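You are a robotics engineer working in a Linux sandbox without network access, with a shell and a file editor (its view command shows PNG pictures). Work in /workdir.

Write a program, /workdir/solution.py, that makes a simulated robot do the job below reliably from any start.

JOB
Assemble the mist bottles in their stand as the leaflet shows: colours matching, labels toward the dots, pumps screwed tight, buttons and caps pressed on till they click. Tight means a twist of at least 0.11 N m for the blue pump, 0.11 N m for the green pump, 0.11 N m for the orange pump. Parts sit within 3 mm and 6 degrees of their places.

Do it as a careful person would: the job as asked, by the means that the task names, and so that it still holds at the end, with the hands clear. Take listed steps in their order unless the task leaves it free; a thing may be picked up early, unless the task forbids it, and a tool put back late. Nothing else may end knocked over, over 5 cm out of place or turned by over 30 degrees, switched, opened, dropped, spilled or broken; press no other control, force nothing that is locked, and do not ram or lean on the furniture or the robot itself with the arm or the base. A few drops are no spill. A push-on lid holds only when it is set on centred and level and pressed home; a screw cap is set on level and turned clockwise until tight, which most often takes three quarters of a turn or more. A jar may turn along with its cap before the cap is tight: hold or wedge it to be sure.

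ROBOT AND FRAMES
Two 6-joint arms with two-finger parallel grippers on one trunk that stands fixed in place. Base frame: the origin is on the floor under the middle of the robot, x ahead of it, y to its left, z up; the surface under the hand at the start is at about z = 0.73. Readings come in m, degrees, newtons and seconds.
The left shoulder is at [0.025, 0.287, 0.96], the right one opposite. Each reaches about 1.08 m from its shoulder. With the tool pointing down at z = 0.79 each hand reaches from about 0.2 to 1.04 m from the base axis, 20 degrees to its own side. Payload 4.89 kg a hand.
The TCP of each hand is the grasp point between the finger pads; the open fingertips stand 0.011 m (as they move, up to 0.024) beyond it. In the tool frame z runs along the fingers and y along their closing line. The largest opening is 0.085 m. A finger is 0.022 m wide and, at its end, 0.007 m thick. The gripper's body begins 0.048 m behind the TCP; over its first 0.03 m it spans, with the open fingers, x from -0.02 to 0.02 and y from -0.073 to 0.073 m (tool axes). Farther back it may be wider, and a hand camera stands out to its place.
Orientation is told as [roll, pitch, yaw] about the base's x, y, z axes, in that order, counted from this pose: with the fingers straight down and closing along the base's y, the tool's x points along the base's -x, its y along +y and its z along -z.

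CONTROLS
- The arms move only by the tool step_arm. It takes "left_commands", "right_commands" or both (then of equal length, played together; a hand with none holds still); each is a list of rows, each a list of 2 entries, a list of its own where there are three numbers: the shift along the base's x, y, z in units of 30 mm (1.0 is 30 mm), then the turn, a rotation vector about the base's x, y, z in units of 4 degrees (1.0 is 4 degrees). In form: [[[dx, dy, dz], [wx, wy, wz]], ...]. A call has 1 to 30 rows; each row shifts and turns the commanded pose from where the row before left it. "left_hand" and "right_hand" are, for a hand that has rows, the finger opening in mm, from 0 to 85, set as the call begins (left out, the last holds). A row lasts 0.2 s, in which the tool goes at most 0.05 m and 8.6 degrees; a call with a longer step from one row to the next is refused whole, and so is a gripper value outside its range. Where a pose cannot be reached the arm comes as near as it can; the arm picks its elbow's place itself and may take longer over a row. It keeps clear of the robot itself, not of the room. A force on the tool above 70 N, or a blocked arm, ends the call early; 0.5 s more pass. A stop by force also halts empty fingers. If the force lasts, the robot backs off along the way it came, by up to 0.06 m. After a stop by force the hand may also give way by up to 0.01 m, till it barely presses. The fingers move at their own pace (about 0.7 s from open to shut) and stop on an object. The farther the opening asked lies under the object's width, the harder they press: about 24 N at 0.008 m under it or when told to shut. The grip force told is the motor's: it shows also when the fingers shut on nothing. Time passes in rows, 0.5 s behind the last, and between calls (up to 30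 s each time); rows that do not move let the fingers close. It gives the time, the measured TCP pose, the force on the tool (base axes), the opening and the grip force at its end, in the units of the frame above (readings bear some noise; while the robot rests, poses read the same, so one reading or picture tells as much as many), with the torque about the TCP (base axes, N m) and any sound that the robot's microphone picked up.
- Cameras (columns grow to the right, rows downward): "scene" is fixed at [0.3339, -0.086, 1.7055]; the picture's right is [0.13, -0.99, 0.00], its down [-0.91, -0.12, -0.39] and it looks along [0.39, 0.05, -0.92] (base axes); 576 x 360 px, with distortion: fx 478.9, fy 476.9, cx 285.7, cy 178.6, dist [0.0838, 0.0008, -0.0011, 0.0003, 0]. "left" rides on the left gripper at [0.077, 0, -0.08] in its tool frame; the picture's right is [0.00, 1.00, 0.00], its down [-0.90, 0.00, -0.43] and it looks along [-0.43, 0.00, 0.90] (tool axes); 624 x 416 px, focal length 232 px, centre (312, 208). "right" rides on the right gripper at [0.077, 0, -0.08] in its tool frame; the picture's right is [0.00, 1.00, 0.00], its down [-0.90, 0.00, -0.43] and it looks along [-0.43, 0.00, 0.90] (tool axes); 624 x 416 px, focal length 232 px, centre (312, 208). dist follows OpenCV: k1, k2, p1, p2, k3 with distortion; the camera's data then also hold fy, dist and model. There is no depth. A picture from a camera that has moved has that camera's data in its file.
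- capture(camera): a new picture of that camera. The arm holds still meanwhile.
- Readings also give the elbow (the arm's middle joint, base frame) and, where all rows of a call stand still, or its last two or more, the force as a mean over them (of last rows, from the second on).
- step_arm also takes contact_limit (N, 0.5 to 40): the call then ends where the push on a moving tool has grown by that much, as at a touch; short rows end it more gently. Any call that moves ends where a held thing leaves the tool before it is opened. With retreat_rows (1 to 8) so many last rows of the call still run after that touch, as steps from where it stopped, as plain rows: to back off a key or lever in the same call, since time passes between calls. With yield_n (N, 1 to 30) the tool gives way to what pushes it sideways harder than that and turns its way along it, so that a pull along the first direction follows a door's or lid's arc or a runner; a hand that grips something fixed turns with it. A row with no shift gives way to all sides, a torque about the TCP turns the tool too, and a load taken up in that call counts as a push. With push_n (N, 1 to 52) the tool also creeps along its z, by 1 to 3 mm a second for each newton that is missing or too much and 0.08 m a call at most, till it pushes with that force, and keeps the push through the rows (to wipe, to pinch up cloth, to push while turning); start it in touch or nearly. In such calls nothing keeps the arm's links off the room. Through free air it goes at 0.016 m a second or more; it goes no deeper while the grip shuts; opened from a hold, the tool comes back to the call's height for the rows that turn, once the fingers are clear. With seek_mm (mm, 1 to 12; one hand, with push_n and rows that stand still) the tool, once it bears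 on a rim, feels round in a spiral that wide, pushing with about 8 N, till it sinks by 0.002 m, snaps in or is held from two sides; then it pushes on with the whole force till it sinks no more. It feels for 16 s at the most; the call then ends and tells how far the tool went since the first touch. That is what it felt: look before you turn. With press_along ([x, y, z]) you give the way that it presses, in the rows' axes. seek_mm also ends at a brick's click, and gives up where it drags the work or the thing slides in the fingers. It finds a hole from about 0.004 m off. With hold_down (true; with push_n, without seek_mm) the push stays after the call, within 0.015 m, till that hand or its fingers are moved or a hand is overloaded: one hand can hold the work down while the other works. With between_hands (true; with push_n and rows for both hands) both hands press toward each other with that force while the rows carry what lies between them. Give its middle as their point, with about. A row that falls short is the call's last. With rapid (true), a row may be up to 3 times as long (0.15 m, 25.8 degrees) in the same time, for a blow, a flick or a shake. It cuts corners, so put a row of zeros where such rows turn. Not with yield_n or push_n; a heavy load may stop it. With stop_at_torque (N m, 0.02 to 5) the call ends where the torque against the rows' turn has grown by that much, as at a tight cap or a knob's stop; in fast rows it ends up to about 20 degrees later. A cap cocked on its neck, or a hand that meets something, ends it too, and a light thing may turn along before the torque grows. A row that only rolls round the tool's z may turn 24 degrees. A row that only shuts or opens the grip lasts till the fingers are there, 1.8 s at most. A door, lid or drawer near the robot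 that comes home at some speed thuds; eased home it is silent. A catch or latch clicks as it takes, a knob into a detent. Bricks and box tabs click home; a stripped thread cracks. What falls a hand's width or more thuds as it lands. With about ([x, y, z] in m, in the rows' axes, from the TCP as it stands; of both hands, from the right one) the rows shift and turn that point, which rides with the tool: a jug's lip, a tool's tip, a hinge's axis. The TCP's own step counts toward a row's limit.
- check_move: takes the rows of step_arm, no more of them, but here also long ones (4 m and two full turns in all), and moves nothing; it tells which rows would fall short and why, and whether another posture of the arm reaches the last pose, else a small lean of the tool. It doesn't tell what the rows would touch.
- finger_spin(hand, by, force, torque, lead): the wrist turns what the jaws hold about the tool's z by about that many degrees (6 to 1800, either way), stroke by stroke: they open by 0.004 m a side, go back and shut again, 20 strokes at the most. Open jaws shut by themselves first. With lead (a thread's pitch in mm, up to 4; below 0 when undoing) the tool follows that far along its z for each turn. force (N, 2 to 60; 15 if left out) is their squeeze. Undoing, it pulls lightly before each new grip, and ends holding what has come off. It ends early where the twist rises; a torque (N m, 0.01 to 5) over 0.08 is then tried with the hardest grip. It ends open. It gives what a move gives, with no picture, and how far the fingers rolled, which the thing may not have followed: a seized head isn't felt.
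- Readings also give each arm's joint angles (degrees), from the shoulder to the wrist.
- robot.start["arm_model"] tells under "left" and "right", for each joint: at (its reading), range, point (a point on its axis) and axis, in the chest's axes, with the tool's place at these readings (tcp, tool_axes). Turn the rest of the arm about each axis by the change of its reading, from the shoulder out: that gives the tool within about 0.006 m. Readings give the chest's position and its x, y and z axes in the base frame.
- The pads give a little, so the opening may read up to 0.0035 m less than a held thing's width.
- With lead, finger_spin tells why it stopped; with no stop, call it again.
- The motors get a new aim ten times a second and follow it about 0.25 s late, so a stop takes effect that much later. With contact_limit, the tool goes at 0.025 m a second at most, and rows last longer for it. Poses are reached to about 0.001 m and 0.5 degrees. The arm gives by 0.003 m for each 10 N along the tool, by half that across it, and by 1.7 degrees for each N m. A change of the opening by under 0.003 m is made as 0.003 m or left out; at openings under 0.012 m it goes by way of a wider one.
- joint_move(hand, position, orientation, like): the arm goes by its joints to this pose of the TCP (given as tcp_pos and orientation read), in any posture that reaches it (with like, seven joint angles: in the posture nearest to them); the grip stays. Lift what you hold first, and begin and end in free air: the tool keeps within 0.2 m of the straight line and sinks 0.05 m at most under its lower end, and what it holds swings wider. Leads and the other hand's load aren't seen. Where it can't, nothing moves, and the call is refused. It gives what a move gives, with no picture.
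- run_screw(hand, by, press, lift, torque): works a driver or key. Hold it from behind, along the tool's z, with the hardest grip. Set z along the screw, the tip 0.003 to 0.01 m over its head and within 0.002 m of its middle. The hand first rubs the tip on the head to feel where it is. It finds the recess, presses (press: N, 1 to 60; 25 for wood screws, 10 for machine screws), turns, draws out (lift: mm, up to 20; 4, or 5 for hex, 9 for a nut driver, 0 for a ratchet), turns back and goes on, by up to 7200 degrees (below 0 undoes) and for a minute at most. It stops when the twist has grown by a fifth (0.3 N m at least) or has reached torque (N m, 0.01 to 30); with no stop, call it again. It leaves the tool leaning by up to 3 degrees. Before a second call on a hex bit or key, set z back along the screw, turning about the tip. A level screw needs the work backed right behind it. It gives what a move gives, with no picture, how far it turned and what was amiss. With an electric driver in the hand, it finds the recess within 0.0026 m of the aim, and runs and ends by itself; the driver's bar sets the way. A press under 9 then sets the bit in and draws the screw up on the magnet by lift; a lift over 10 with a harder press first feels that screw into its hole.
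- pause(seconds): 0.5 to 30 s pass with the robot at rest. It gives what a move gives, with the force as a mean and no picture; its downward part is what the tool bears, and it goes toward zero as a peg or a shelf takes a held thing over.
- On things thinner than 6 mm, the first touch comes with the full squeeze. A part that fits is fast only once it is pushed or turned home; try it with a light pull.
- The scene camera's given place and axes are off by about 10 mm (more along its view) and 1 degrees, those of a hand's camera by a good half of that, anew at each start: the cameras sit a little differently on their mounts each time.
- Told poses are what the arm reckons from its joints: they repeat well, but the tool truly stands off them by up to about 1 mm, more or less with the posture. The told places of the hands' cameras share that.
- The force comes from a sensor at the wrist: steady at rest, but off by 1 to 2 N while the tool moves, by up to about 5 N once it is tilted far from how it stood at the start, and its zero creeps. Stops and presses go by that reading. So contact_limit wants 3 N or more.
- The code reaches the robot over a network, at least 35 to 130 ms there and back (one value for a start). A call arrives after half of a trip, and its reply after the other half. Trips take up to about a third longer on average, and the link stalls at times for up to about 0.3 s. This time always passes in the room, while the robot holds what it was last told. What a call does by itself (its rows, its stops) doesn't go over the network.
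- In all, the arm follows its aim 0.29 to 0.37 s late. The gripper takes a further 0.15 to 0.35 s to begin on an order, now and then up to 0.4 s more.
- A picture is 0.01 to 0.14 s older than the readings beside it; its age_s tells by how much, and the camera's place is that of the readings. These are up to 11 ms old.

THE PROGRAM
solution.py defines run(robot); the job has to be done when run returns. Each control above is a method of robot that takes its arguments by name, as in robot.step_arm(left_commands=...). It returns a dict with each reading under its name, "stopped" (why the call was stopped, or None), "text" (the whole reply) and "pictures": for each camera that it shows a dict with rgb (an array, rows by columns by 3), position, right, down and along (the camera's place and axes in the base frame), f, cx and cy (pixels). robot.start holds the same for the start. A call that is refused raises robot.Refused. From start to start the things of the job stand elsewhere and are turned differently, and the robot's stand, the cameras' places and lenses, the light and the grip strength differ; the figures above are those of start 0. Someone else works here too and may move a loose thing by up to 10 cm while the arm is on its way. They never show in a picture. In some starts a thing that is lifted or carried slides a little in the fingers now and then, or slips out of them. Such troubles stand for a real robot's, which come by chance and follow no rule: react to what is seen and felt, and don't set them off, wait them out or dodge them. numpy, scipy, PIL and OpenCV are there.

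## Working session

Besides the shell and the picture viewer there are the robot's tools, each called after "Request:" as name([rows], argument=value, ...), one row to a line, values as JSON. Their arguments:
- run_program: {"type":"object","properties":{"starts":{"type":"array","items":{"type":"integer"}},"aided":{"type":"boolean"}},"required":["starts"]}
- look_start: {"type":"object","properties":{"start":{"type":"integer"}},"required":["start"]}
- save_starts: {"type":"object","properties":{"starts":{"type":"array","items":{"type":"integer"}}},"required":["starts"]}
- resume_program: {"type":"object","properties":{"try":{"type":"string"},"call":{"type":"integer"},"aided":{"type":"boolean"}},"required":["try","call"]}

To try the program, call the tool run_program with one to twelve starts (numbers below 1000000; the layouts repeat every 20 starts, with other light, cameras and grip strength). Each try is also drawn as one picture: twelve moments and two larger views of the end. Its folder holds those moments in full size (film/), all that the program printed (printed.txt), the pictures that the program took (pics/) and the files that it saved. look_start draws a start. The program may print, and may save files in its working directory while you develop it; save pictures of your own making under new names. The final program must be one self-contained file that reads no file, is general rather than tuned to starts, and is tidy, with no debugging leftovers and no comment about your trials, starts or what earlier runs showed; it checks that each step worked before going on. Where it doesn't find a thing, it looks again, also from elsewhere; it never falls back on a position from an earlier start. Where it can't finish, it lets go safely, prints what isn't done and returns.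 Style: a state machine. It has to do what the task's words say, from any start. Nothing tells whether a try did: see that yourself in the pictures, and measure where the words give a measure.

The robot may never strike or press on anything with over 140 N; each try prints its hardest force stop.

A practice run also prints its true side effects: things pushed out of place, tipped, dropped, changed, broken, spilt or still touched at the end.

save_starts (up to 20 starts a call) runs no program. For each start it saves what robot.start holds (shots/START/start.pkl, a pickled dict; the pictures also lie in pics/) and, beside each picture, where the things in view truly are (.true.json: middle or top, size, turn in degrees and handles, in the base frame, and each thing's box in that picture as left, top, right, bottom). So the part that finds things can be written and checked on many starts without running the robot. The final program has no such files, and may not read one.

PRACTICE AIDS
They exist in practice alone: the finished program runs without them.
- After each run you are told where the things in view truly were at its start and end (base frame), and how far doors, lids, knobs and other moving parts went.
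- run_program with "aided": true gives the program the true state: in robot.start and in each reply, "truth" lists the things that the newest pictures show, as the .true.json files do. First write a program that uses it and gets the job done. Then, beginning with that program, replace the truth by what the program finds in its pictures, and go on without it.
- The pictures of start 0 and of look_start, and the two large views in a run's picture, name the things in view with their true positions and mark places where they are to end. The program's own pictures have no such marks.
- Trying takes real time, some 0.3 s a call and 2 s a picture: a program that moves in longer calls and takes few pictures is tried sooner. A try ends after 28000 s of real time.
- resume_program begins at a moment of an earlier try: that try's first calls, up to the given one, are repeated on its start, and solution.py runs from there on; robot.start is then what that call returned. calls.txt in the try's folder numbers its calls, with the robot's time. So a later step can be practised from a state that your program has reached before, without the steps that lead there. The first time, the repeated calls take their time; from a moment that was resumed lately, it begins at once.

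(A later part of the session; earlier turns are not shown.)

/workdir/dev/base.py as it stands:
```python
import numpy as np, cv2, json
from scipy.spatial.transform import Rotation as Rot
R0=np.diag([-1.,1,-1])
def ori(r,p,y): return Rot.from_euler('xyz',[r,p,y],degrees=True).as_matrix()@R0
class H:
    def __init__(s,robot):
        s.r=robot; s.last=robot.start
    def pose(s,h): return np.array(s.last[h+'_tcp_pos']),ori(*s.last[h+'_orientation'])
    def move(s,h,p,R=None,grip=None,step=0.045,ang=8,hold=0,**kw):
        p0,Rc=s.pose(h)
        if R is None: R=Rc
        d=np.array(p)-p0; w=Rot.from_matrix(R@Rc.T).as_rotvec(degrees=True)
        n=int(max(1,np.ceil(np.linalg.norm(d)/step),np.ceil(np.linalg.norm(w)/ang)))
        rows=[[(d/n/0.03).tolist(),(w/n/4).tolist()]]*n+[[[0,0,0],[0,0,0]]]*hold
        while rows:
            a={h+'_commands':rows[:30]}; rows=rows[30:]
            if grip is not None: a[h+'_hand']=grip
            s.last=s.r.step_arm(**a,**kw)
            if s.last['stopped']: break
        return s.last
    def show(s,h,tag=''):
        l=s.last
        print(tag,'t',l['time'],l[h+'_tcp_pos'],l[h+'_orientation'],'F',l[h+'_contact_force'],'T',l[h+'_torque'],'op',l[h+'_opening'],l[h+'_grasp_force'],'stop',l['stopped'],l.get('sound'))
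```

View /workdir/dev/m.png

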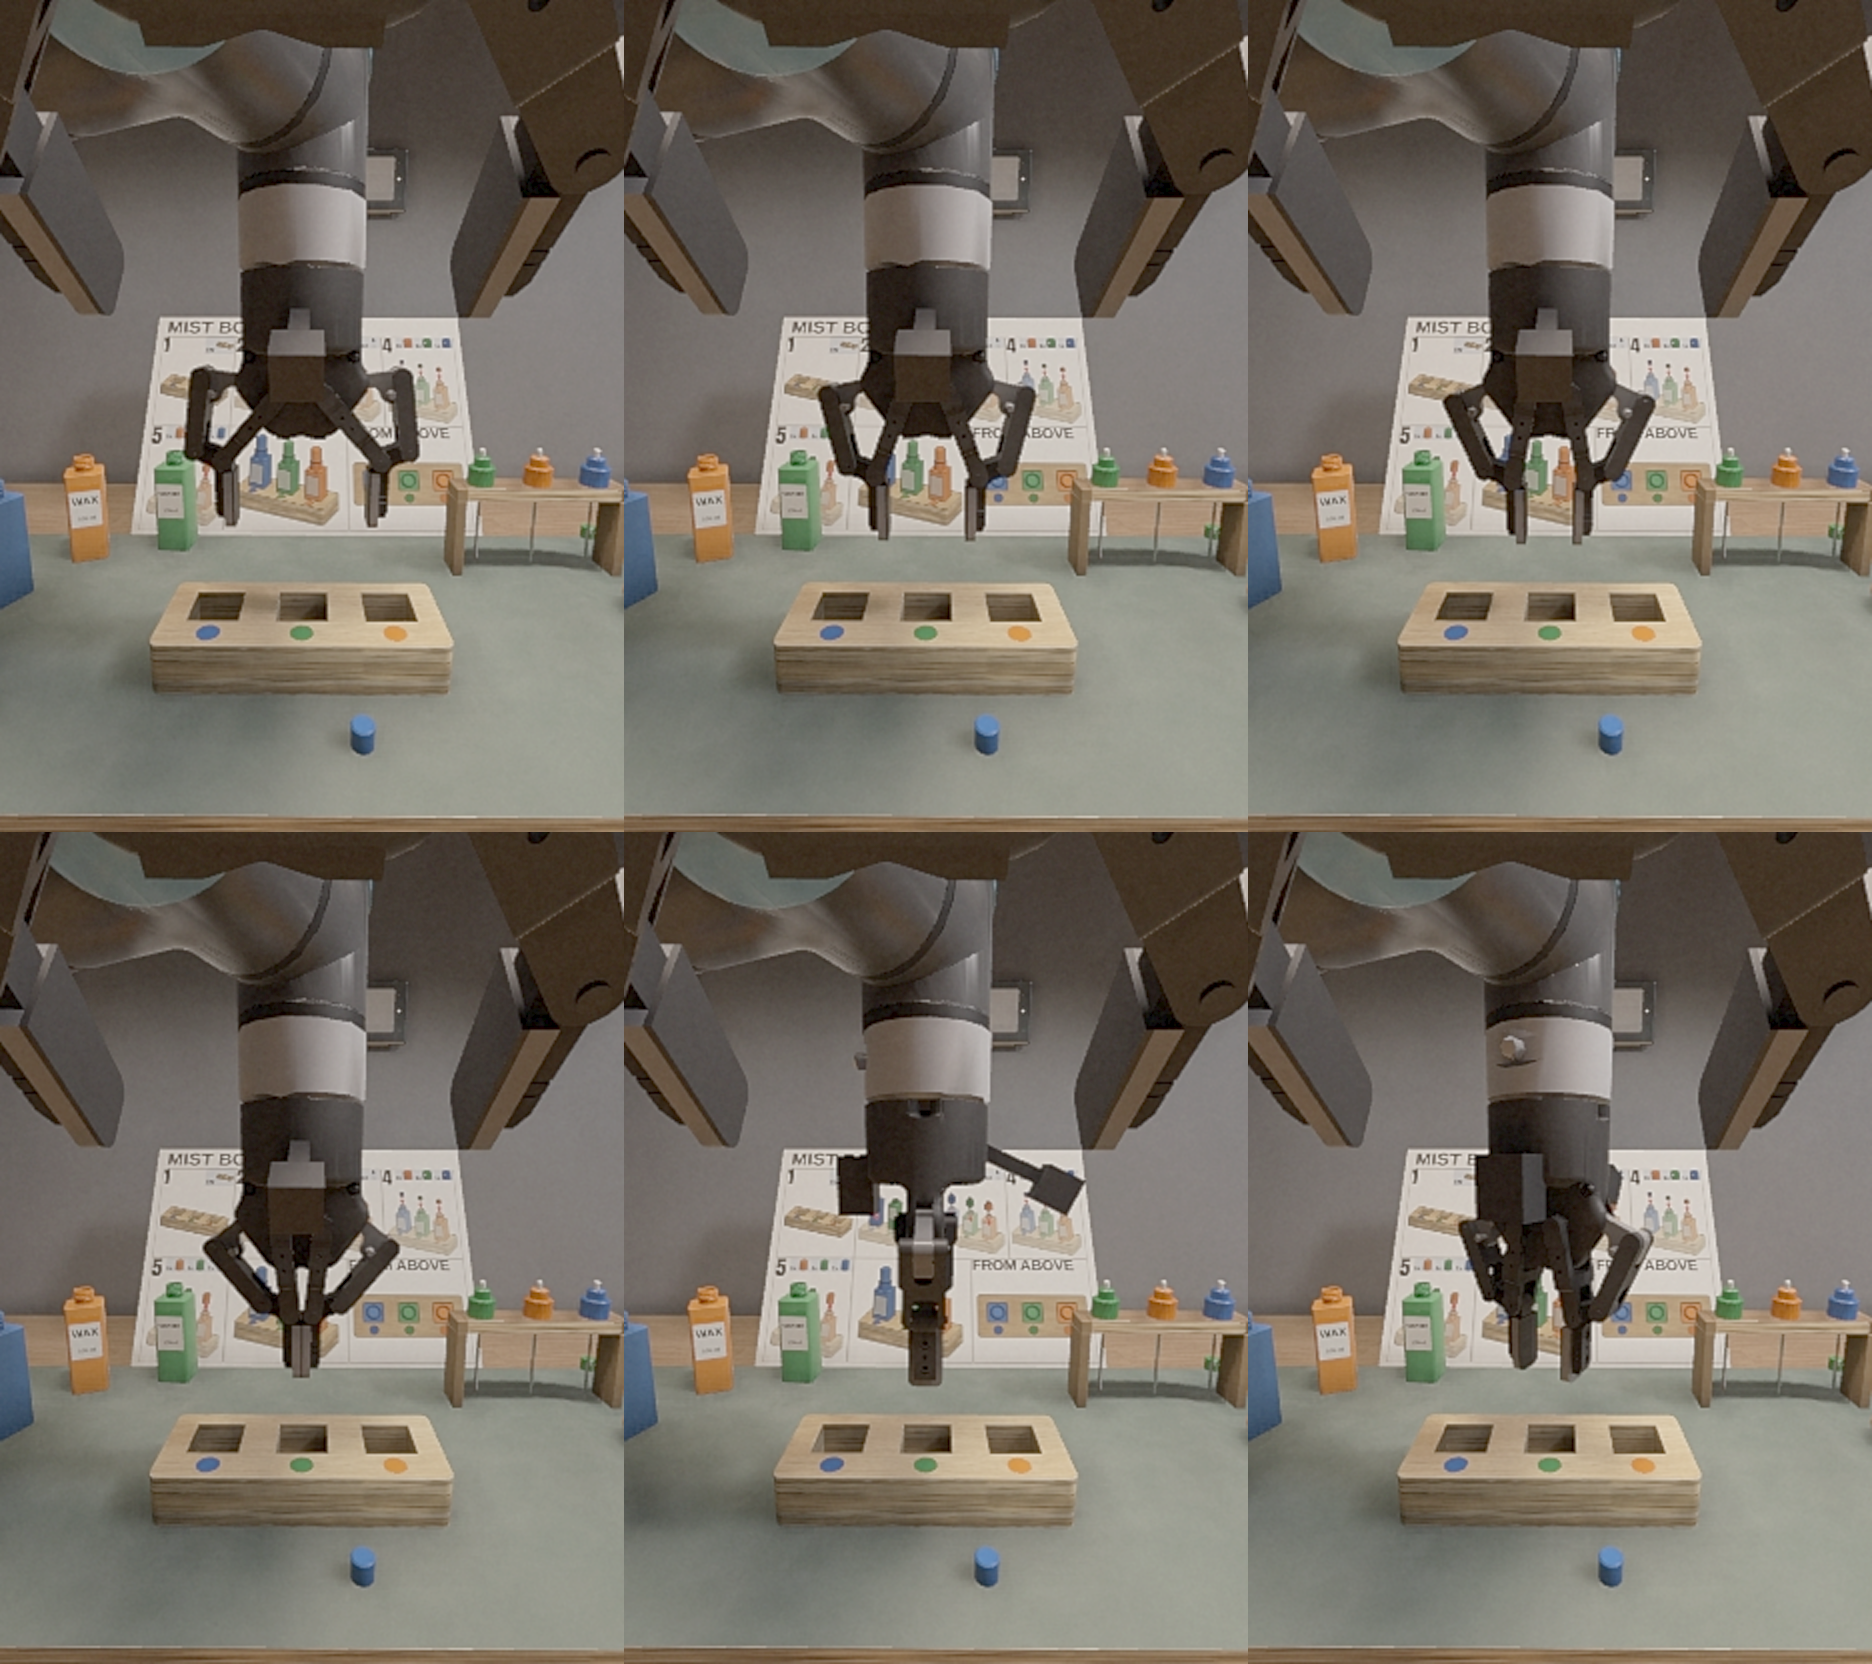

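View /workdir/dev/m2.png

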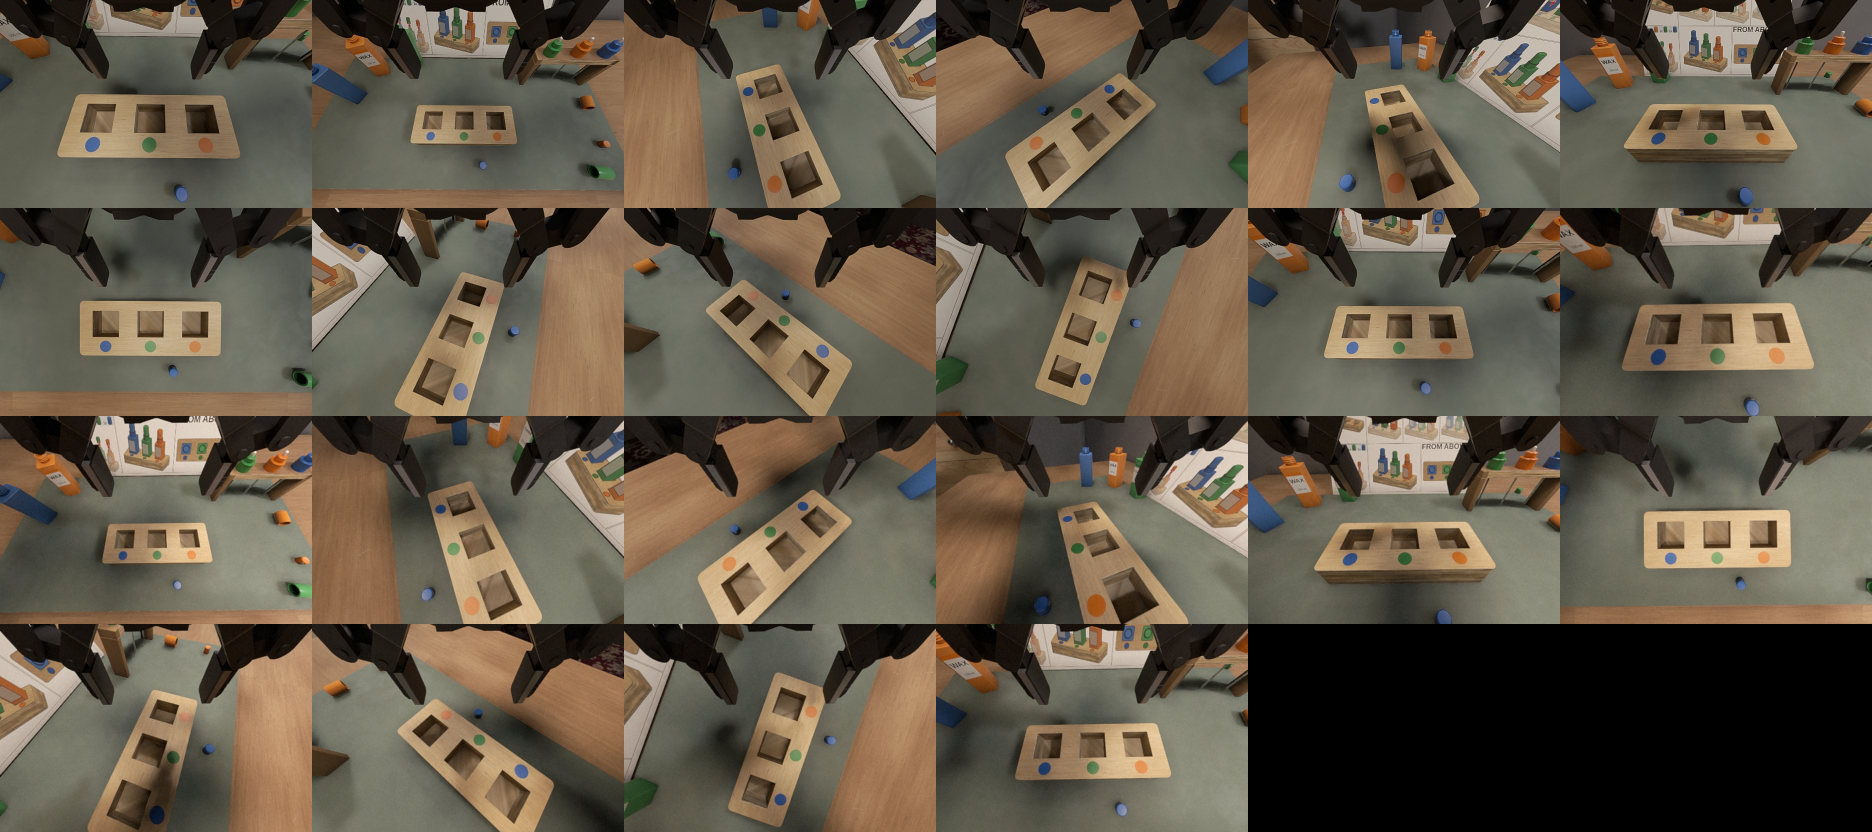

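```bash
cd /workdir && cat > dev/t2.py <<'E'
import pickle,cv2,numpy as np,sys
sys.path.insert(0,'dev')
from base import *
from scipy.optimize import least_squares
from scipy.ndimage import map_coordinates
L=pickle.load(open('runs/004_start0/log.pkl','rb'))
# nominal mount
M=[];
for p in L:
    r=p['read'];c=p['cam']
    R=ori(*r[c+'_orientation']);t=np.array(r[c+'_tcp_pos'])
    M.append(np.r_[R.T@(p['position']-t),R.T@p['along']])
print(np.mean(M,0),np.std(M,0))
def model(g):
    hx,hy,pw,px,pitch,dx,dr=g
    P=[];T=[]
    def line(a,b,n):
        a=np.array(a);b=np.array(b)
        for s in np.linspace(0,1,n): P.append(a+(b-a)*s);T.append((b-a)/np.linalg.norm(b-a))
    for s in(-1,1):
        line([s*hx,-.085,0],[s*hx,.085,0],20); line([-.027,s*hy,0],[.027,s*hy,0],10)
    for k in(-1,0,1):
        for s in(-1,1):
            line([px+s*pw,k*pitch-.014,0],[px+s*pw,k*pitch+.014,0],7); line([px-.014,k*pitch+s*pw,0],[px+.014,k*pitch+s*pw,0],7)
        for a in np.arange(16)*np.pi/8:
            P.append([dx+dr*np.cos(a),k*pitch+dr*np.sin(a),0]);T.append([-np.sin(a),np.cos(a),0])
    return np.array(P),np.array(T)
def proj(p,x,P):
    R=np.c_[p['right'],p['down'],p['along']]; u,_,v=np.linalg.svd(R);R=u@v
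    t=p['position']+R@x[:3]; R=R@Rot.from_rotvec(x[3:6]).as_matrix()
    q=(P-t)@R; n=q[:,:2]/q[:,2:]
    n=n*(1+x[9]*(n**2).sum(1,keepdims=True))
    return n*p['f']*(1+x[6])+[p['cx']+x[7]-.5,p['cy']+x[8]-.5]
def world(x):
    P,T=model(x[14:21]);R=Rot.from_rotvec([0,0,x[13]]).as_matrix()
    return P@R.T+x[10:13],T@R.T
for hand in('right','left'):
  V=[p for p in L if p['tag']=='cal' and p['cam']==hand]
  for p in V: p['f32']=cv2.GaussianBlur(np.sqrt(p['rgb'].astype(np.float32)),(0,0),.7)
  x=np.r_[np.zeros(10),.669,0,.778,0,.038,.098,.019,.006,.06,-.024,.0075]
  for stage,(rng,free) in enumerate([(14,range(6))]*3+[(6,range(6))]*2+[(4,[*range(6),*range(10,21)])]*2+[(2,[*range(6),*range(10,21)])]*2+[(2,range(21))]*2):
    free=list(free)
    P,T=world(x);obs=[]
    for p in V:
        u=proj(p,x,P);d=proj(p,x,P+T*1e-4)-u;n=np.c_[d[:,1],-d[:,0]];n/=np.linalg.norm(n,axis=1,keepdims=True)
        s=np.arange(-rng-1,rng+1.01,.25);pts=u[:,None]+s[None,:,None]*n[:,None]
        prof=np.stack([map_coordinates(p['f32'][...,c],[pts[...,1],pts[...,0]],order=3,mode='nearest') for c in range(3)],-1)
        g=np.linalg.norm(prof[:,4:]-prof[:,:-4],axis=-1);ss=s[2:-2];k=g.argmax(1).clip(1,len(ss)-2);i=np.arange(len(k))
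        a,b,c=g[i,k-1],g[i,k],g[i,k+1];o=ss[k]+.25*np.clip(.5*(a-c)/(a-2*b+c-1e-9),-1,1)
        ok=(b>.25)&(u[:,0]>5)&(u[:,0]<618)&(u[:,1]>5)&(u[:,1]<255)
        obs.append((u+o[:,None]*n,n,ok))
    def res(z,sep=False):
        y=x.copy();y[free]=z;P,_=world(y)
        r=[(((proj(p,y,P)-o)*n).sum(1))[ok] for p,(o,n,ok) in zip(V,obs)]
        return r if sep else np.concatenate(r)
    s=least_squares(res,x[free],loss='cauchy',f_scale=rng/8,x_scale=np.array([1e-3]*6+[1e-3,1,1,1e-3]+[1e-3]*11)[free]);x[free]=s.x
    if stage in(4,8,10):
        print(hand,stage,'mount',np.round(x[:3]*1e3,2),np.round(np.degrees(x[3:6]),2),'intr',np.round(x[6:10],4),'stand',np.round(x[10:14]*1e3,2),np.round(x[14:]*1e3,2))
        print('   ',[round(float(np.median(np.abs(r))),2) for r in res(s.x,True)])
E
python3 dev/t2.py
```

```text
[ 7.71250632e-02  1.19075550e-04 -7.97452421e-02 -4.30036072e-01
 -3.55149143e-04  9.02796372e-01] [0.00050362 0.00044667 0.00032496 0.00047345 0.00074678 0.00023305]
right 4 mount [-6.13  0.98 -3.67] [ 0.81 -0.21 -0.55] intr [0. 0. 0. 0.] stand [669.   0. 778.   0.] [ 38.   98.   19.    6.   60.  -24.    7.5]
    [1.27, 0.82, 1.64, 3.2, 1.28, 1.15, 1.06, 1.65, 2.52, 1.47, 1.11]
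right 8 mount [-6.64 -0.59 -3.6 ] [ 0.73 -0.06 -0.44] intr [0. 0. 0. 0.] stand [ 6.6780e+02  3.1000e-01  7.7711e+02 -6.2000e-01] [ 37.98  97.84  18.11   6.    61.92 -24.93   7.94]
    [0.15, 0.11, 0.12, 0.19, 0.36, 0.16, 0.19, 0.14, 0.17, 0.19, 0.16]
right 10 mount [-6.61 -0.68 -3.45] [ 0.77 -0.06 -0.43] intr [ 3.000e-04  4.790e-02 -3.265e-01 -1.600e-03] stand [ 6.6781e+02  3.2000e-01  7.7711e+02 -8.1000e-01] [ 37.96  97.82  18.1    6.    61.91 -24.91   7.94]
    [0.15, 0.12, 0.13, 0.21, 0.36, 0.17, 0.17, 0.15, 0.15, 0.19, 0.17]
left 4 mount [ 0.47 -0.8   1.81] [-0.28  0.24  0.77] intr [0. 0. 0. 0.] stand [669.   0. 778.   0.] [ 38.   98.   19.    6.   60.  -24.    7.5]
    [1.27, 0.87, 1.56, 1.14, 1.08, 1.15, 1.14, 1.35, 1.14, 1.01, 1.18]
left 8 mount [ 0.55 -0.5   1.26] [-0.3   0.23  0.66] intr [0. 0. 0. 0.] stand [ 6.6949e+02 -1.7000e-01  7.7795e+02  1.4100e+00] [ 38.15  98.18  17.98   5.98  62.03 -25.     7.83]
    [0.19, 0.11, 0.42, 0.15, 0.27, 0.17, 0.17, 0.16, 0.15, 0.23, 0.13]
left 10 mount [ 0.6  -0.52  1.39] [-0.32  0.26  0.65] intr [-0.0019  0.2073 -0.0293 -0.0022] stand [ 6.6949e+02 -1.6000e-01  7.7797e+02  1.5800e+00] [ 38.2   98.37  18.01   5.99  62.12 -25.03   7.84]
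    [0.19, 0.12, 0.41, 0.14, 0.28, 0.17, 0.17, 0.16, 0.15, 0.23, 0.13]
```

```bash
cd /workdir && cat > dev/t3.py <<'E'
import pickle,cv2,numpy as np,sys
sys.path.insert(0,'dev')
from base import *
np.set_printoptions(suppress=True,precision=2,linewidth=150)
L=pickle.load(open('runs/004_start0/log.pkl','rb'))
a=np.arcsin(.43)
C=np.array([[0,1,0],[-np.cos(a),0,-np.sin(a)],[-np.sin(a),0,np.cos(a)]]).T
for p in L[:18]+L[-6:]:
    r=p['read'];c=p['cam']
    R=ori(*r[c+'_orientation']);t=np.array(r[c+'_tcp_pos'])
    Rc=np.c_[p['right'],p['down'],p['along']]@C.T
    tc=p['position']-Rc@np.array([.077,0,-.08])
    print(p['tag'],t*1e3,(tc-t)*1e3,Rot.from_matrix(Rc@R.T).as_rotvec(degrees=True),p['age_s'])
E
python3 dev/t3.py; sed -n 1,12p runs/004_start0/calls.txt
```

```text
cal [709.7  -0.1 829.2] [-0.62  0.32 -0.32] [ 0.03  0.03 -0.04] 0.048
cal [687.5   0.6 915.8] [-0.76  0.11 -0.65] [-0.03 -0.02 -0.05] 0.032
cal [678.8  37.  845.5] [-0.55  0.78 -0.44] [ 0.06 -0.03 -0.07] 0.043
cal [634.7  25.7 845.7] [-0.9   0.69 -0.34] [ 0.09  0.02 -0.01] 0.031
cal [667.9   6.4 856.9] [-0.34  0.56 -0.47] [ 0.01 -0.01 -0.07] 0.023
cal [672.    0.6 855.6] [-0.52  0.43 -0.38] [ 0.06  0.01 -0.  ] 0.044
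cal [729.1  -0.7 829.5] [-0.59  0.64 -0.6 ] [0.01 0.02 0.03] 0.041
cal [678.7 -36.7 845.6] [-0.49  0.18 -0.54] [ 0.05  0.   -0.02] 0.033
cal [634.7 -24.7 846.1] [-0.64  0.2  -0.9 ] [ 0.02 -0.    0.03] 0.021
cal [686.5 -60.6 829.4] [-0.44 -0.07 -0.54] [ 0.03  0.03 -0.05] 0.043
cal [701.1   0.2 855.4] [-0.5   0.12 -0.39] [ 0.07  0.02 -0.08] 0.021
fingers [500.3  -0.2 774.9] [-0.14  0.54 -0.34] [ 0.   -0.02 -0.01] 0.029
fingers [499.1  -0.4 774.6] [-0.34  0.74 -0.45] [-0.04 -0.01 -0.  ] 0.026
fingers [500.6  -0.  774.8] [-0.81  0.38 -0.69] [ 0.03 -0.01 -0.01] 0.016
fingers [499.6  -0.2 774.5] [-0.45  0.62 -0.57] [-0.    0.02 -0.01] 0.022
fingers [500.2   0.  775. ] [-0.57  0.38 -0.56] [ 0.01 -0.   -0.  ] 0.045
fingers [499.9   0.2 774.9] [-0.49  0.18 -0.57] [0. 0. 0.] 0.031
fingers [500.   -0.8 775. ] [-0.56  0.3  -0.57] [ 0.06  0.03 -0.01] 0.036
grip [479.7  -0.2 990.1] [-0.37  0.09 -0.42] [ 0.01 -0.   -0.09] 0.035
grip [479.7  -0.2 990.1] [-0.37  0.09 -0.42] [ 0.   -0.   -0.09] 0.043
grip [479.7  -0.2 990.1] [-0.37  0.09 -0.42] [ 0.   -0.   -0.09] 0.018
grip [479.7  -0.2 990.1] [-0.37  0.09 -0.42] [ 0.   -0.   -0.09] 0.017
grip [479.7  -0.2 990.1] [-0.37  0.09 -0.42] [ 0.   -0.   -0.09] 0.02
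grip [479.7  -0.2 990.1] [-0.37  0.09 -0.52] [ 0.01 -0.   -0.09] 0.02
1 1.9 s step_arm
2 4.2 s step_arm
3 5.1 s step_arm
4 6.1 s step_arm
5 7.0 s step_arm
6 9.2 s step_arm
7 9.3 s capture
8 11.1 s step_arm
9 11.2 s capture
10 14.3 s step_arm
11 14.4 s capture
12 17.6 s step_arm
```

```bash
cd /workdir && cat >> dev/t2.py <<'E'
  np.set_printoptions(suppress=True,precision=2,linewidth=150)
  a=np.arcsin(.43);C=np.array([[0,1,0],[-np.cos(a),0,-np.sin(a)],[-np.sin(a),0,np.cos(a)]]).T
  E=[]
  for p,(o,n,ok) in zip(V,obs):
    P,_=world(x)
    s=least_squares(lambda z:(((proj(p,x,P-z*1e-3)-o)*n).sum(1))[ok],np.zeros(3),loss='cauchy',f_scale=.25)
    Rc=np.c_[p['right'],p['down'],p['along']]@C.T
    tc=p['position']-Rc@np.array([.077,0,-.08])
    E.append(np.r_[s.x,(np.array(p['read'][hand+'_tcp_pos'])-tc)*1e3])
  E=np.array(E);print(E[:,:3].std(0),(E[:,:3]-E[:,3:]).std(0),E[:,3:].mean(0),E[:,3:].std(0))
E
python3 dev/t2.py | grep -v -e mount -e '^    '
cat dev/base.py - > solution.py <<'E'
def run(robot):
    h=H(robot); np.set_printoptions(suppress=True,precision=2,linewidth=150)
    h.move('left',[0.6,0.35,1.05])
    p,R=h.pose('right'); cmd=p.copy(); Rc=R.copy()
    def go(d,w=(0,0,0),n=3,hold=2,tag='',**kw):
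        nonlocal cmd,Rc
        d=np.array(d,float);w=np.array(w,float)
        h.last=robot.step_arm(right_commands=[[(d/n/.03).tolist(),(w/n/4).tolist()]]*n+[[[0,0,0],[0,0,0]]]*hold,**kw)
        cmd=cmd+d;Rc=Rot.from_rotvec(w,degrees=True).as_matrix()@Rc
        p,R=h.pose('right'); print(tag,d*1e3,w,'err',(p-cmd)*1e3,Rot.from_matrix(R@Rc.T).as_rotvec(degrees=True),h.last['stopped'])
    for i in range(4):
        go([0.05,.1,-.05]); go([-0.05,-.1,.05])
    go([0,0,0],[0,0,60],n=8);go([0,0,0],[0,0,-60],n=8)
    for i in range(4):
        go([0,0,-.03]); go([0,0,.03])
    for i in range(5): go([0.0003,0,0],n=1)
    for i in range(5): go([0,0.0003,0],n=1)
    for i in range(3): go([0,0,-.01],contact_limit=4)
    go([0,0,0],hold=5)
    go([0,0,0.01],hold=10)
    go([0,0,0],hold=1)
    print(robot.check_move(right_commands=[[[0,0,0],[0,0,60]]]))
E
```

```text
[ 7.71250632e-02  1.19075550e-04 -7.97452421e-02 -4.30036072e-01
 -3.55149143e-04  9.02796372e-01] [0.00050362 0.00044667 0.00032496 0.00047345 0.00074678 0.00023305]
[0.1  0.1  0.09] [0.12 0.21 0.14] [ 0.58 -0.36  0.51] [0.15 0.26 0.16]
[0.11 0.07 0.13] [0.1  0.15 0.17] [-0.54  0.39  0.05] [0.14 0.18 0.18]
```

Request:
run_program(starts=[0])

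```text
start 0: the program ran to its end; ended at 61 s after 36 calls; force stops 0; side effects: none; picture: runs/005_start0/film.png
truly, at the start (base frame, m): blue mist bottle middle [0.744, 0.267, 0.795], turned 159.0 degrees; green mist bottle middle [0.85, 0.142, 0.795], turned -95.0 degrees; orange mist bottle middle [0.826, 0.228, 0.795], turned -68.0 degrees; blue pump middle [0.8, -0.28, 0.807], turned -90.0 degrees; blue spray button middle [0.595, -0.036, 0.749], turned 77.0 degrees; blue dust cap middle [0.56, -0.362, 0.741], turned -92.0 degrees; green pump middle [0.8, -0.17, 0.807], turned -90.0 degrees; green spray button middle [0.873, -0.325, 0.749], turned -97.0 degrees; green dust cap middle [0.585, -0.255, 0.753], turned 88.0 degrees; orange pump middle [0.8, -0.225, 0.807], turned -90.0 degrees; orange spray button middle [0.635, -0.288, 0.749], turned -135.0 degrees; orange dust cap middle [0.728, -0.289, 0.753], turned 173.0 degrees; bottle stand middle [0.669, 0.0, 0.76], turned -90.0 degrees; mist bottle board middle [0.715, 0.0, 0.78], turned -90.0 degrees
truly, at the end (base frame, m): blue mist bottle middle [0.744, 0.267, 0.795], turned 159.0 degrees; green mist bottle middle [0.85, 0.142, 0.795], turned -95.0 degrees; orange mist bottle middle [0.826, 0.228, 0.795], turned -68.0 degrees; blue pump middle [0.8, -0.28, 0.807], turned -90.0 degrees; blue spray button middle [0.595, -0.036, 0.749], turned 77.0 degrees; blue dust cap middle [0.56, -0.362, 0.741], turned -92.0 degrees; green pump middle [0.8, -0.17, 0.807], turned -90.0 degrees; green spray button middle [0.873, -0.325, 0.749], turned -97.0 degrees; green dust cap middle [0.585, -0.255, 0.753], turned 88.0 degrees; orange pump middle [0.8, -0.225, 0.807],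 turned -90.0 degrees; orange spray button middle [0.635, -0.288, 0.749], turned -135.0 degrees; orange dust cap middle [0.728, -0.289, 0.753], turned 173.0 degrees
0. 0. 0.] err [0.2 0.3 0.3] [0.  0.1 0. ] None
 [ -50. -100.   50.] [0. 0. 0.] err [ 0.1 -0.2  0. ] [0. 0. 0.] None
 [ 50. 100. -50.] [0. 0. 0.] err [-0.1 -0.   0.3] [0.  0.1 0. ] None
 [ -50. -100.   50.] [0. 0. 0.] err [ 0.  -0.1  0.6] [0. 0. 0.] None
 [ 50. 100. -50.] [0. 0. 0.] err [-0.3 -0.  -0.4] [0.  0.1 0. ] None
 [ -50. -100.   50.] [0. 0. 0.] err [-0.2 -0.2 -0.1] [0. 0. 0.] None
 [0. 0. 0.] [ 0.  0. 60.] err [-0.1 -0.  -0.2] [0.05 0.09 0.2 ] None
 [0. 0. 0.] [  0.   0. -60.] err [-0.1  0.1  0.4] [0. 0. 0.] None
 [  0.   0. -30.] [0. 0. 0.] err [0.  0.1 0.3] [0.  0.  0.1] None
 [ 0.  0. 30.] [0. 0. 0.] err [ 0.2 -0.   0.1] [0.  0.  0.1] None
 [  0.   0. -30.] [0. 0. 0.] err [-0.2  0.3  0.6] [0.  0.  0.1] None
 [ 0.  0. 30.] [0. 0. 0.] err [ 0.1 -0.   0.5] [0.  0.  0.1] None
 [  0.   0. -30.] [0. 0. 0.] err [0.4 0.1 0.1] [0.  0.  0.1] None
 [ 0.  0. 30.] [0. 0. 0.] err [ 0.2  0.2 -0.1] [0.  0.  0.1] None
 [  0.   0. -30.] [0. 0. 0.] err [ 0.   0.5 -0.3] [0.  0.  0.1] None
 [ 0.  0. 30.] [0. 0. 0.] err [ 0.   0.3 -0.1] [0.  0.  0.1] None
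 [0.3 0.  0. ] [0. 0. 0.] err [-0.3  0.3 -0.1] [0.  0.  0.1] None
 [0.3 0.  0. ] [0. 0. 0.] err [ 0.4  0.3 -0.3] [0.  0.  0.1] None
 [0.3 0.  0. ] [0. 0. 0.] err [ 0.1  0.3 -0.3] [0.  0.  0.1] None
 [0.3 0.  0. ] [0. 0. 0.] err [-0.2  0.3 -0.3] [0.  0.  0.1] None
 [0.3 0.  0. ] [0. 0. 0.] err [-0.5  0.3 -0.3] [0.  0.  0.1] None
 [0.  0.3 0. ] [0. 0. 0.] err [-0.5 -0.  -0.3] [0.  0.  0.1] None
 [0.  0.3 0. ] [0. 0. 0.] err [ 0.5 -0.1 -0.3] [0.  0.  0.1] None
 [0.  0.3 0. ] [0. 0. 0.] err [ 0.5 -0.4 -0.3] [0.  0.  0.1] None
 [0.  0.3 0. ] [0. 0. 0.] err [ 0.5  0.4 -0.2] [0.  0.  0.1] None
 [0.  0.3 0. ] [0. 0. 0.] err [ 0.5  0.1 -0.2] [0.  0.  0.1] None
 [  0.   0. -10.] [0. 0. 0.] err [0.2 0.1 0.6] [0.  0.  0.1] None
 [  0.   0. -10.] [0. 0. 0.] err [0.1 0.4 0.2] [0.  0.  0.1] None
 [  0.   0. -10.] [0. 0. 0.] err [0.2 0.1 0.2] [0.  0.  0.1] None
 [0. 0. 0.] [0. 0. 0.] err [0.2 0.1 0.3] [0.  0.  0.1] None
 [ 0.  0. 10.] [0. 0. 0.] err [-0.1  0.2  0.3] [0.  0.  0.1] None
 [0. 0. 0.] [0. 0. 0.] err [-0.1  0.2  0.3] [0.  0.  0.1] None
{'stopped': None, 'text': 'right hand would fall short: row 1 (row 1: joint 6 at its end (1 is at the shoulder); short by 0.001 m and 77.0 degrees; another posture of the arm reaches the last pose)', 'right hand would fall short': 'row 1 (row 1: joint 6 at its end (1 is at the shoulder); short by 0.001 m and 77.0 degrees; another posture of the arm reaches the last pose)', 'pictures': {}}
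```

```bash
cd /workdir && head -14 runs/005*/printed.txt | cut -c1-200
```

```text
 [ 50. 100. -50.] [0. 0. 0.] err [-0.1 -0.2  0. ] [0.  0.1 0. ] None
 [ -50. -100.   50.] [0. 0. 0.] err [-0.1 -0.   0.4] [0. 0. 0.] None
 [ 50. 100. -50.] [0. 0. 0.] err [0.2 0.3 0.3] [0.  0.1 0. ] None
 [ -50. -100.   50.] [0. 0. 0.] err [ 0.1 -0.2  0. ] [0. 0. 0.] None
 [ 50. 100. -50.] [0. 0. 0.] err [-0.1 -0.   0.3] [0.  0.1 0. ] None
 [ -50. -100.   50.] [0. 0. 0.] err [ 0.  -0.1  0.6] [0. 0. 0.] None
 [ 50. 100. -50.] [0. 0. 0.] err [-0.3 -0.  -0.4] [0.  0.1 0. ] None
 [ -50. -100.   50.] [0. 0. 0.] err [-0.2 -0.2 -0.1] [0. 0. 0.] None
 [0. 0. 0.] [ 0.  0. 60.] err [-0.1 -0.  -0.2] [0.05 0.09 0.2 ] None
 [0. 0. 0.] [  0.   0. -60.] err [-0.1  0.1  0.4] [0. 0. 0.] None
 [  0.   0. -30.] [0. 0. 0.] err [0.  0.1 0.3] [0.  0.  0.1] None
 [ 0.  0. 30.] [0. 0. 0.] err [ 0.2 -0.   0.1] [0.  0.  0.1] None
 [  0.   0. -30.] [0. 0. 0.] err [-0.2  0.3  0.6] [0.  0.  0.1] None
 [ 0.  0. 30.] [0. 0. 0.] err [ 0.1 -0.   0.5] [0.  0.  0.1] None
```

```bash
cd /workdir && cat > dev/t4.py <<'E'
import pickle,cv2,numpy as np,sys
sys.path.insert(0,'dev')
from base import *
L=pickle.load(open('runs/004_start0/log.pkl','rb'))
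x=np.r_[-6.64e-3,-.59e-3,-3.6e-3,np.radians([.73,-.06,-.44])]
def ortho(p,o,ex,ey,w,hh,s):
    R=np.c_[p['right'],p['down'],p['along']];t=p['position']+R@x[:3]; R=R@Rot.from_rotvec(x[3:6]).as_matrix()
    i,j=np.meshgrid(np.arange(w),np.arange(hh));P=np.array(o)+i[...,None]*s*np.array(ex)+j[...,None]*s*np.array(ey)
    q=(P-t)@R;u=q[...,:2]/q[...,2:]*p['f']+[311.5,207.5]
    im=cv2.remap(p['rgb'][...,::-1],u[...,0].astype('f'),u[...,1].astype('f'),cv2.INTER_CUBIC)
    return (255*(im/255.)**.55).astype(np.uint8)
G=[p for p in L if p['tag']=='grip']
ims=[]
for k,(a,w) in zip((0,2,3,4),((-.08,400),(-.08,400),(-.08,400),(-.07,450))):
    im=ortho(G[k],[.659,-a+.0005,.859+.24],[0,-1,0],[0,0,-1],w,700,.0004)
    for m in range(-80,120,20):
        c=int((m/1e3-a)/.0004);cv2.line(im,(c,0),(c,700),(0,255,255) if m else(0,0,255),1);cv2.putText(im,str(m),(c+2,695),0,.4,(0,0,0))
    for m in range(-20,240,20):
        c=int((.24-m/1e3)/.0004);cv2.line(im,(0,c),(w,c),(0,255,255) if m else(0,0,255),1);cv2.putText(im,str(m),(0,c-2),0,.4,(0,0,0))
    ims.append(im)
cv2.imwrite('dev/m.png',np.hstack(ims))
E
python3 dev/t4.py
```

```text
(no output)
```

View /workdir/dev/m.png

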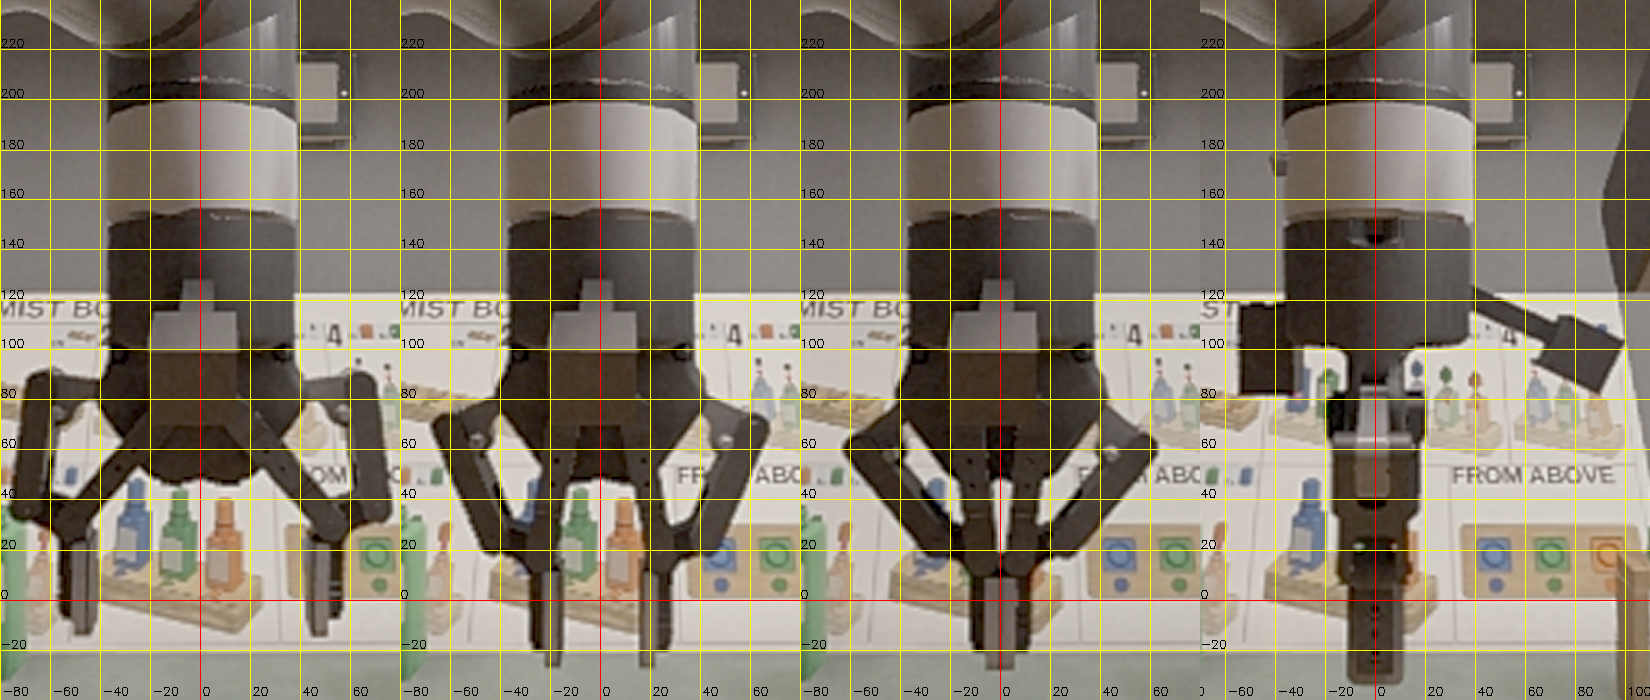

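```bash
cd /workdir && cat > dev/base.py <<'E'
import numpy as np, cv2, json, pickle
from scipy.spatial.transform import Rotation as Rot
np.set_printoptions(suppress=True,precision=4,linewidth=150)
R0=np.diag([-1.,1,-1])
def ori(r,p,y): return Rot.from_euler('xyz',[r,p,y],degrees=True).as_matrix()@R0
_a=np.arcsin(.43)
CM=np.array([[0,1,0],[-np.cos(_a),0,-np.sin(_a)],[-np.sin(_a),0,np.cos(_a)]]).T
BIAS={'right':np.array([.58,-.36,.51])*1e-3,'left':np.array([-.54,.39,.05])*1e-3}
class H:
    def __init__(s,robot):
        s.r=robot; s.last=robot.start; s.log=[]
        if 'left_tcp_pos' not in s.last: s.last=robot.pause(seconds=.5)
        s.aim={h:s.pose(h) for h in('left','right')}
    def pose(s,h): return np.array(s.last[h+'_tcp_pos']),ori(*s.last[h+'_orientation'])
    def cap(s,c,tag='',sync=False):
        p=dict(s.r.capture(camera=c)['pictures'][c]);p['tag']=tag;p['cam']=c;p['read']={k:v for k,v in s.last.items() if k not in('pictures','text')};s.log.append(p)
        pickle.dump(s.log,open('log.pkl','wb'))
        if sync:
            R=Rot.from_matrix(np.c_[p['right'],p['down'],p['along']]@CM.T).as_matrix()
            s.aim[c]=(p['position']-R@np.array([.077,0,-.08])+BIAS[c],R)
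    def move(s,h,p=None,R=None,grip=None,step=0.045,ang=8,hold=0,d=None,**kw):
        p0,Rc=s.aim[h]
        if R is None: R=Rc
        if p is None: p=p0+(0 if d is None else np.array(d))
        d=np.array(p)-p0; w=Rot.from_matrix(R@Rc.T).as_rotvec(degrees=True)
        n=int(max(1,np.ceil(np.linalg.norm(d)/step),np.ceil(np.linalg.norm(w)/ang)))
        rows=[[(d/n/0.03).tolist(),(w/n/4).tolist()]]*n+[[[0,0,0],[0,0,0]]]*hold
        s.aim[h]=(np.array(p,float),R)
        while rows:
            a={h+'_commands':rows[:30]}; rows=rows[30:]
            if grip is not None: a[h+'_hand']=grip
            s.last=s.r.step_arm(**a,**kw)
            if s.last['stopped']:
                q=s.pose(h)[0];s.aim[h]=(p0+d*((q-p0)@d)/(d@d+1e-12),R);break
        if 'push_n' in kw: s.aim[h]=s.pose(h)
        return s.last
    def show(s,h,tag=''):
        l=s.last
        extra={k:v for k,v in l.items() if not k.startswith(('left_','right_','chest')) and k not in('text','time','truth','pictures','stopped') and 'joints allow' not in k}
        print(tag,'t',l['time'],l[h+'_tcp_pos'],l[h+'_orientation'],'F',l[h+'_contact_force'],'T',l[h+'_torque'],'op',l[h+'_opening'],l[h+'_grasp_force'],'stop',l['stopped'] and l['stopped'][:150],extra or '')
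E
cat dev/base.py - > solution.py <<'E'
def run(robot):
    h=H(robot);L,Rr='left','right'
    h.move(L,[.85,.142,.92],ori(0,0,-5),grip=55,hold=2);h.cap(L,'above bottle',True)
    h.move(L,[.85,.142,.835],ori(0,0,-5),hold=1,step=.02);h.cap(L,'at bottle')
    h.move(L,grip=27);h.show(L,'grip')
    h.move(L,d=[0,0,.07],hold=2);h.show(L,'lift');h.cap(L,'held')
    h.move(L,[.675,0,.885],ori(0,0,0),hold=2);h.cap(L,'over',True)
    h.move(L,[.675,0,.885],ori(0,0,0))
    h.move(L,[.675,0,.83],contact_limit=4,step=.004);h.show(L,'down')
    h.cap(L,'in')
    h.move(L,grip=45);h.show(L,'open')
    h.move(L,d=[0,0,.08]);
    h.move(L,[.66,.17,.88],ori(0,-50,-70),grip=85,hold=2);h.show(L,'side');h.cap(L,'side')
    h.move(Rr,[.8,-.17,.92],ori(0,0,0),grip=38,hold=2);h.cap(Rr,'above pump',True)
    h.move(Rr,[.7995,-.17,.856],ori(0,0,0),step=.02,hold=1)
    h.move(Rr,grip=18);h.show(Rr,'grip');h.cap(Rr,'pump')
    h.move(Rr,d=[0,0,.115],step=.02,hold=2);h.show(Rr,'lift');h.cap(Rr,'held')
    h.move(Rr,[.6744,0,.975],hold=2);h.cap(Rr,'over',True);h.cap(L,'side')
    h.move(Rr,[.6744,0,.975],ori(0,0,0))
    h.move(Rr,[.6744,0,.86],contact_limit=4,step=.004);h.show(Rr,'down');h.cap(L,'side')
    h.last=robot.finger_spin(hand=Rr,by=720,torque=0.14,lead=3);h.show(Rr,'spin');print(h.last['text'][-600:]);h.cap(L,'side')
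    h.cap(Rr,'after',True)
E
```

```text
(no output)
```

Request:
run_program(starts=[0], aided=true)

```text
start 0: the program ran to its end; ended at 92 s after 32 calls; force stops 0; side effects: none; picture: runs/006_start0/film.png
truly, at the start (base frame, m): blue mist bottle middle [0.744, 0.267, 0.795], turned 159.0 degrees; green mist bottle middle [0.85, 0.142, 0.795], turned -95.0 degrees; orange mist bottle middle [0.826, 0.228, 0.795], turned -68.0 degrees; blue pump middle [0.8, -0.28, 0.807], turned -90.0 degrees; blue spray button middle [0.595, -0.036, 0.749], turned 77.0 degrees; blue dust cap middle [0.56, -0.362, 0.741], turned -92.0 degrees; green pump middle [0.8, -0.17, 0.807], turned -90.0 degrees; green spray button middle [0.873, -0.325, 0.749], turned -97.0 degrees; green dust cap middle [0.585, -0.255, 0.753], turned 88.0 degrees; orange pump middle [0.8, -0.225, 0.807], turned -90.0 degrees; orange spray button middle [0.635, -0.288, 0.749], turned -135.0 degrees; orange dust cap middle [0.728, -0.289, 0.753], turned 173.0 degrees; bottle stand middle [0.669, 0.0, 0.76], turned -90.0 degrees; mist bottle board middle [0.715, 0.0, 0.78], turned -90.0 degrees
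truly, at the end (base frame, m): blue mist bottle middle [0.744, 0.267, 0.795], turned 159.0 degrees; green mist bottle middle [0.674, 0.001, 0.803], turned -99.0 degrees; orange mist bottle middle [0.826, 0.228, 0.795], turned -68.0 degrees; blue pump middle [0.8, -0.28, 0.807], turned -90.0 degrees; blue spray button middle [0.595, -0.036, 0.749], turned 77.0 degrees; blue dust cap middle [0.56, -0.362, 0.741], turned -92.0 degrees; green pump middle [0.674, 0.001, 0.82], turned -87.0 degrees; green spray button middle [0.873, -0.325, 0.749], turned -97.0 degrees; green dust cap middle [0.583, -0.255, 0.753], turned 176.0 degrees; orange pump middle [0.8, -0.225, 0.807], turned -90.0 degrees; orange spray button middle [0.635, -0.288, 0.749], turned -135.0 degrees; orange dust cap middle [0.728, -0.287, 0.753], turned 83.0 degrees; bottle stand middle [0.668, 0.001, 0.76], turned -97.0 degrees; mist bottle board middle [0.715, 0.0, 0.78], turned -90.0 degrees; mist bottle leaflet middle [0.983, 0.0, 0.863], turned -90.0 degrees
grip t 6.6 [0.8499, 0.1414, 0.8352] [-0.1, 0.0, -5.0] F [0.2, 0.0, 0.3] T [-0.01, 0.03, 0.0] op 0.0354 21.3 stop None 
lift t 8.1 [0.85, 0.1418, 0.9057] [-0.1, 0.0, -5.0] F [0.2, -0.2, -0.3] T [0.03, 0.04, 0.0] op 0.0354 20.6 stop None 
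down t 14.9 [0.6746, -0.0002, 0.8432] [-0.1, -0.1, -0.2] F [0.3, 0.6, 0.8] T [-0.08, 0.04, 0.02] op 0.0354 21.7 stop stopped in row 13 (left hand): the force on the tool changed by as much as was asked; the commanded pose now lies on the row's line, as far along as t {'stopped in row 13 (left hand)': "the force on the tool changed by as much as was asked; the commanded pose now lies on the row's line, as far along as the tool got"}
open t 16.4 [0.6746, -0.0002, 0.8432] [-0.1, -0.1, -0.2] F [0.3, 0.2, 0.4] T [-0.02, 0.05, 0.02] op 0.0452 0.1 stop None 
side t 20.8 [0.6601, 0.1711, 0.8809] [0.1, -50.0, -70.1] F [-1.0, 0.7, -0.2] T [-0.16, -0.12, 0.12] op 0.0853 0.1 stop None 
grip t 26.9 [0.7999, -0.1699, 0.8565] [0.1, -0.1, -0.1] F [0.2, -0.2, 0.4] T [0.03, 0.01, 0.02] op 0.0255 19.1 stop None 
lift t 29.4 [0.7996, -0.1702, 0.9713] [0.1, -0.1, 0.0] F [-0.1, -0.5, -0.3] T [0.11, 0.0, -0.01] op 0.0255 19.2 stop None 
down t 39.0 [0.6743, 0.0004, 0.8748] [0.1, -0.2, 0.0] F [0.2, 0.3, 1.1] T [0.0, -0.05, 0.02] op 0.0255 18.7 stop stopped in row 27 (right hand): the force on the tool changed by as much as was asked; the commanded pose now lies on the row's line, as far along as  {'stopped in row 27 (right hand)': "the force on the tool changed by as much as was asked; the commanded pose now lies on the row's line, as far along as the tool got"}
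spin t 91.9 [0.6746, -0.0001, 0.8702] [0.4, -0.1, 0.5] F [0.1, 0.1, -0.8] T [-0.01, 0.01, 0.01] op 0.0388 0.1 stop None {'fingers rolled': 720.0, 'strokes': 6}
0.0853
left_grasp_force: 0.1
left_joint angles: [-6.4, 28.9, 0.0, 116.5, 161.1, 41.9, -69.4]
left_elbow: [0.2652, 0.4361, 1.3322]
right_tcp_pos: [0.6746, -0.0001, 0.8702]
right_orientation: [0.4, -0.1, 0.5]
right_contact_force: [0.1, 0.1, -0.8]
right_mean force: [0.04, 0.21, -0.51]
right_torque: [-0.01, 0.01, 0.01]
right_opening: 0.0388
right_grasp_force: 0.1
right_joint angles: [23.9, 40.7, 0.0, 75.0, 116.0, 89.7, 23.4]
right_elbow: [0.3109, -0.3009, 1.2819]
chest position: [-0.0, -0.0002, 0.9601]
chest axes: [[1.0, 0.0, 0.0], [0.0, 1.0, 0.0], [0.0, 0.0, 1.0]]
fingers rolled: 720.0
strokes: 6
```

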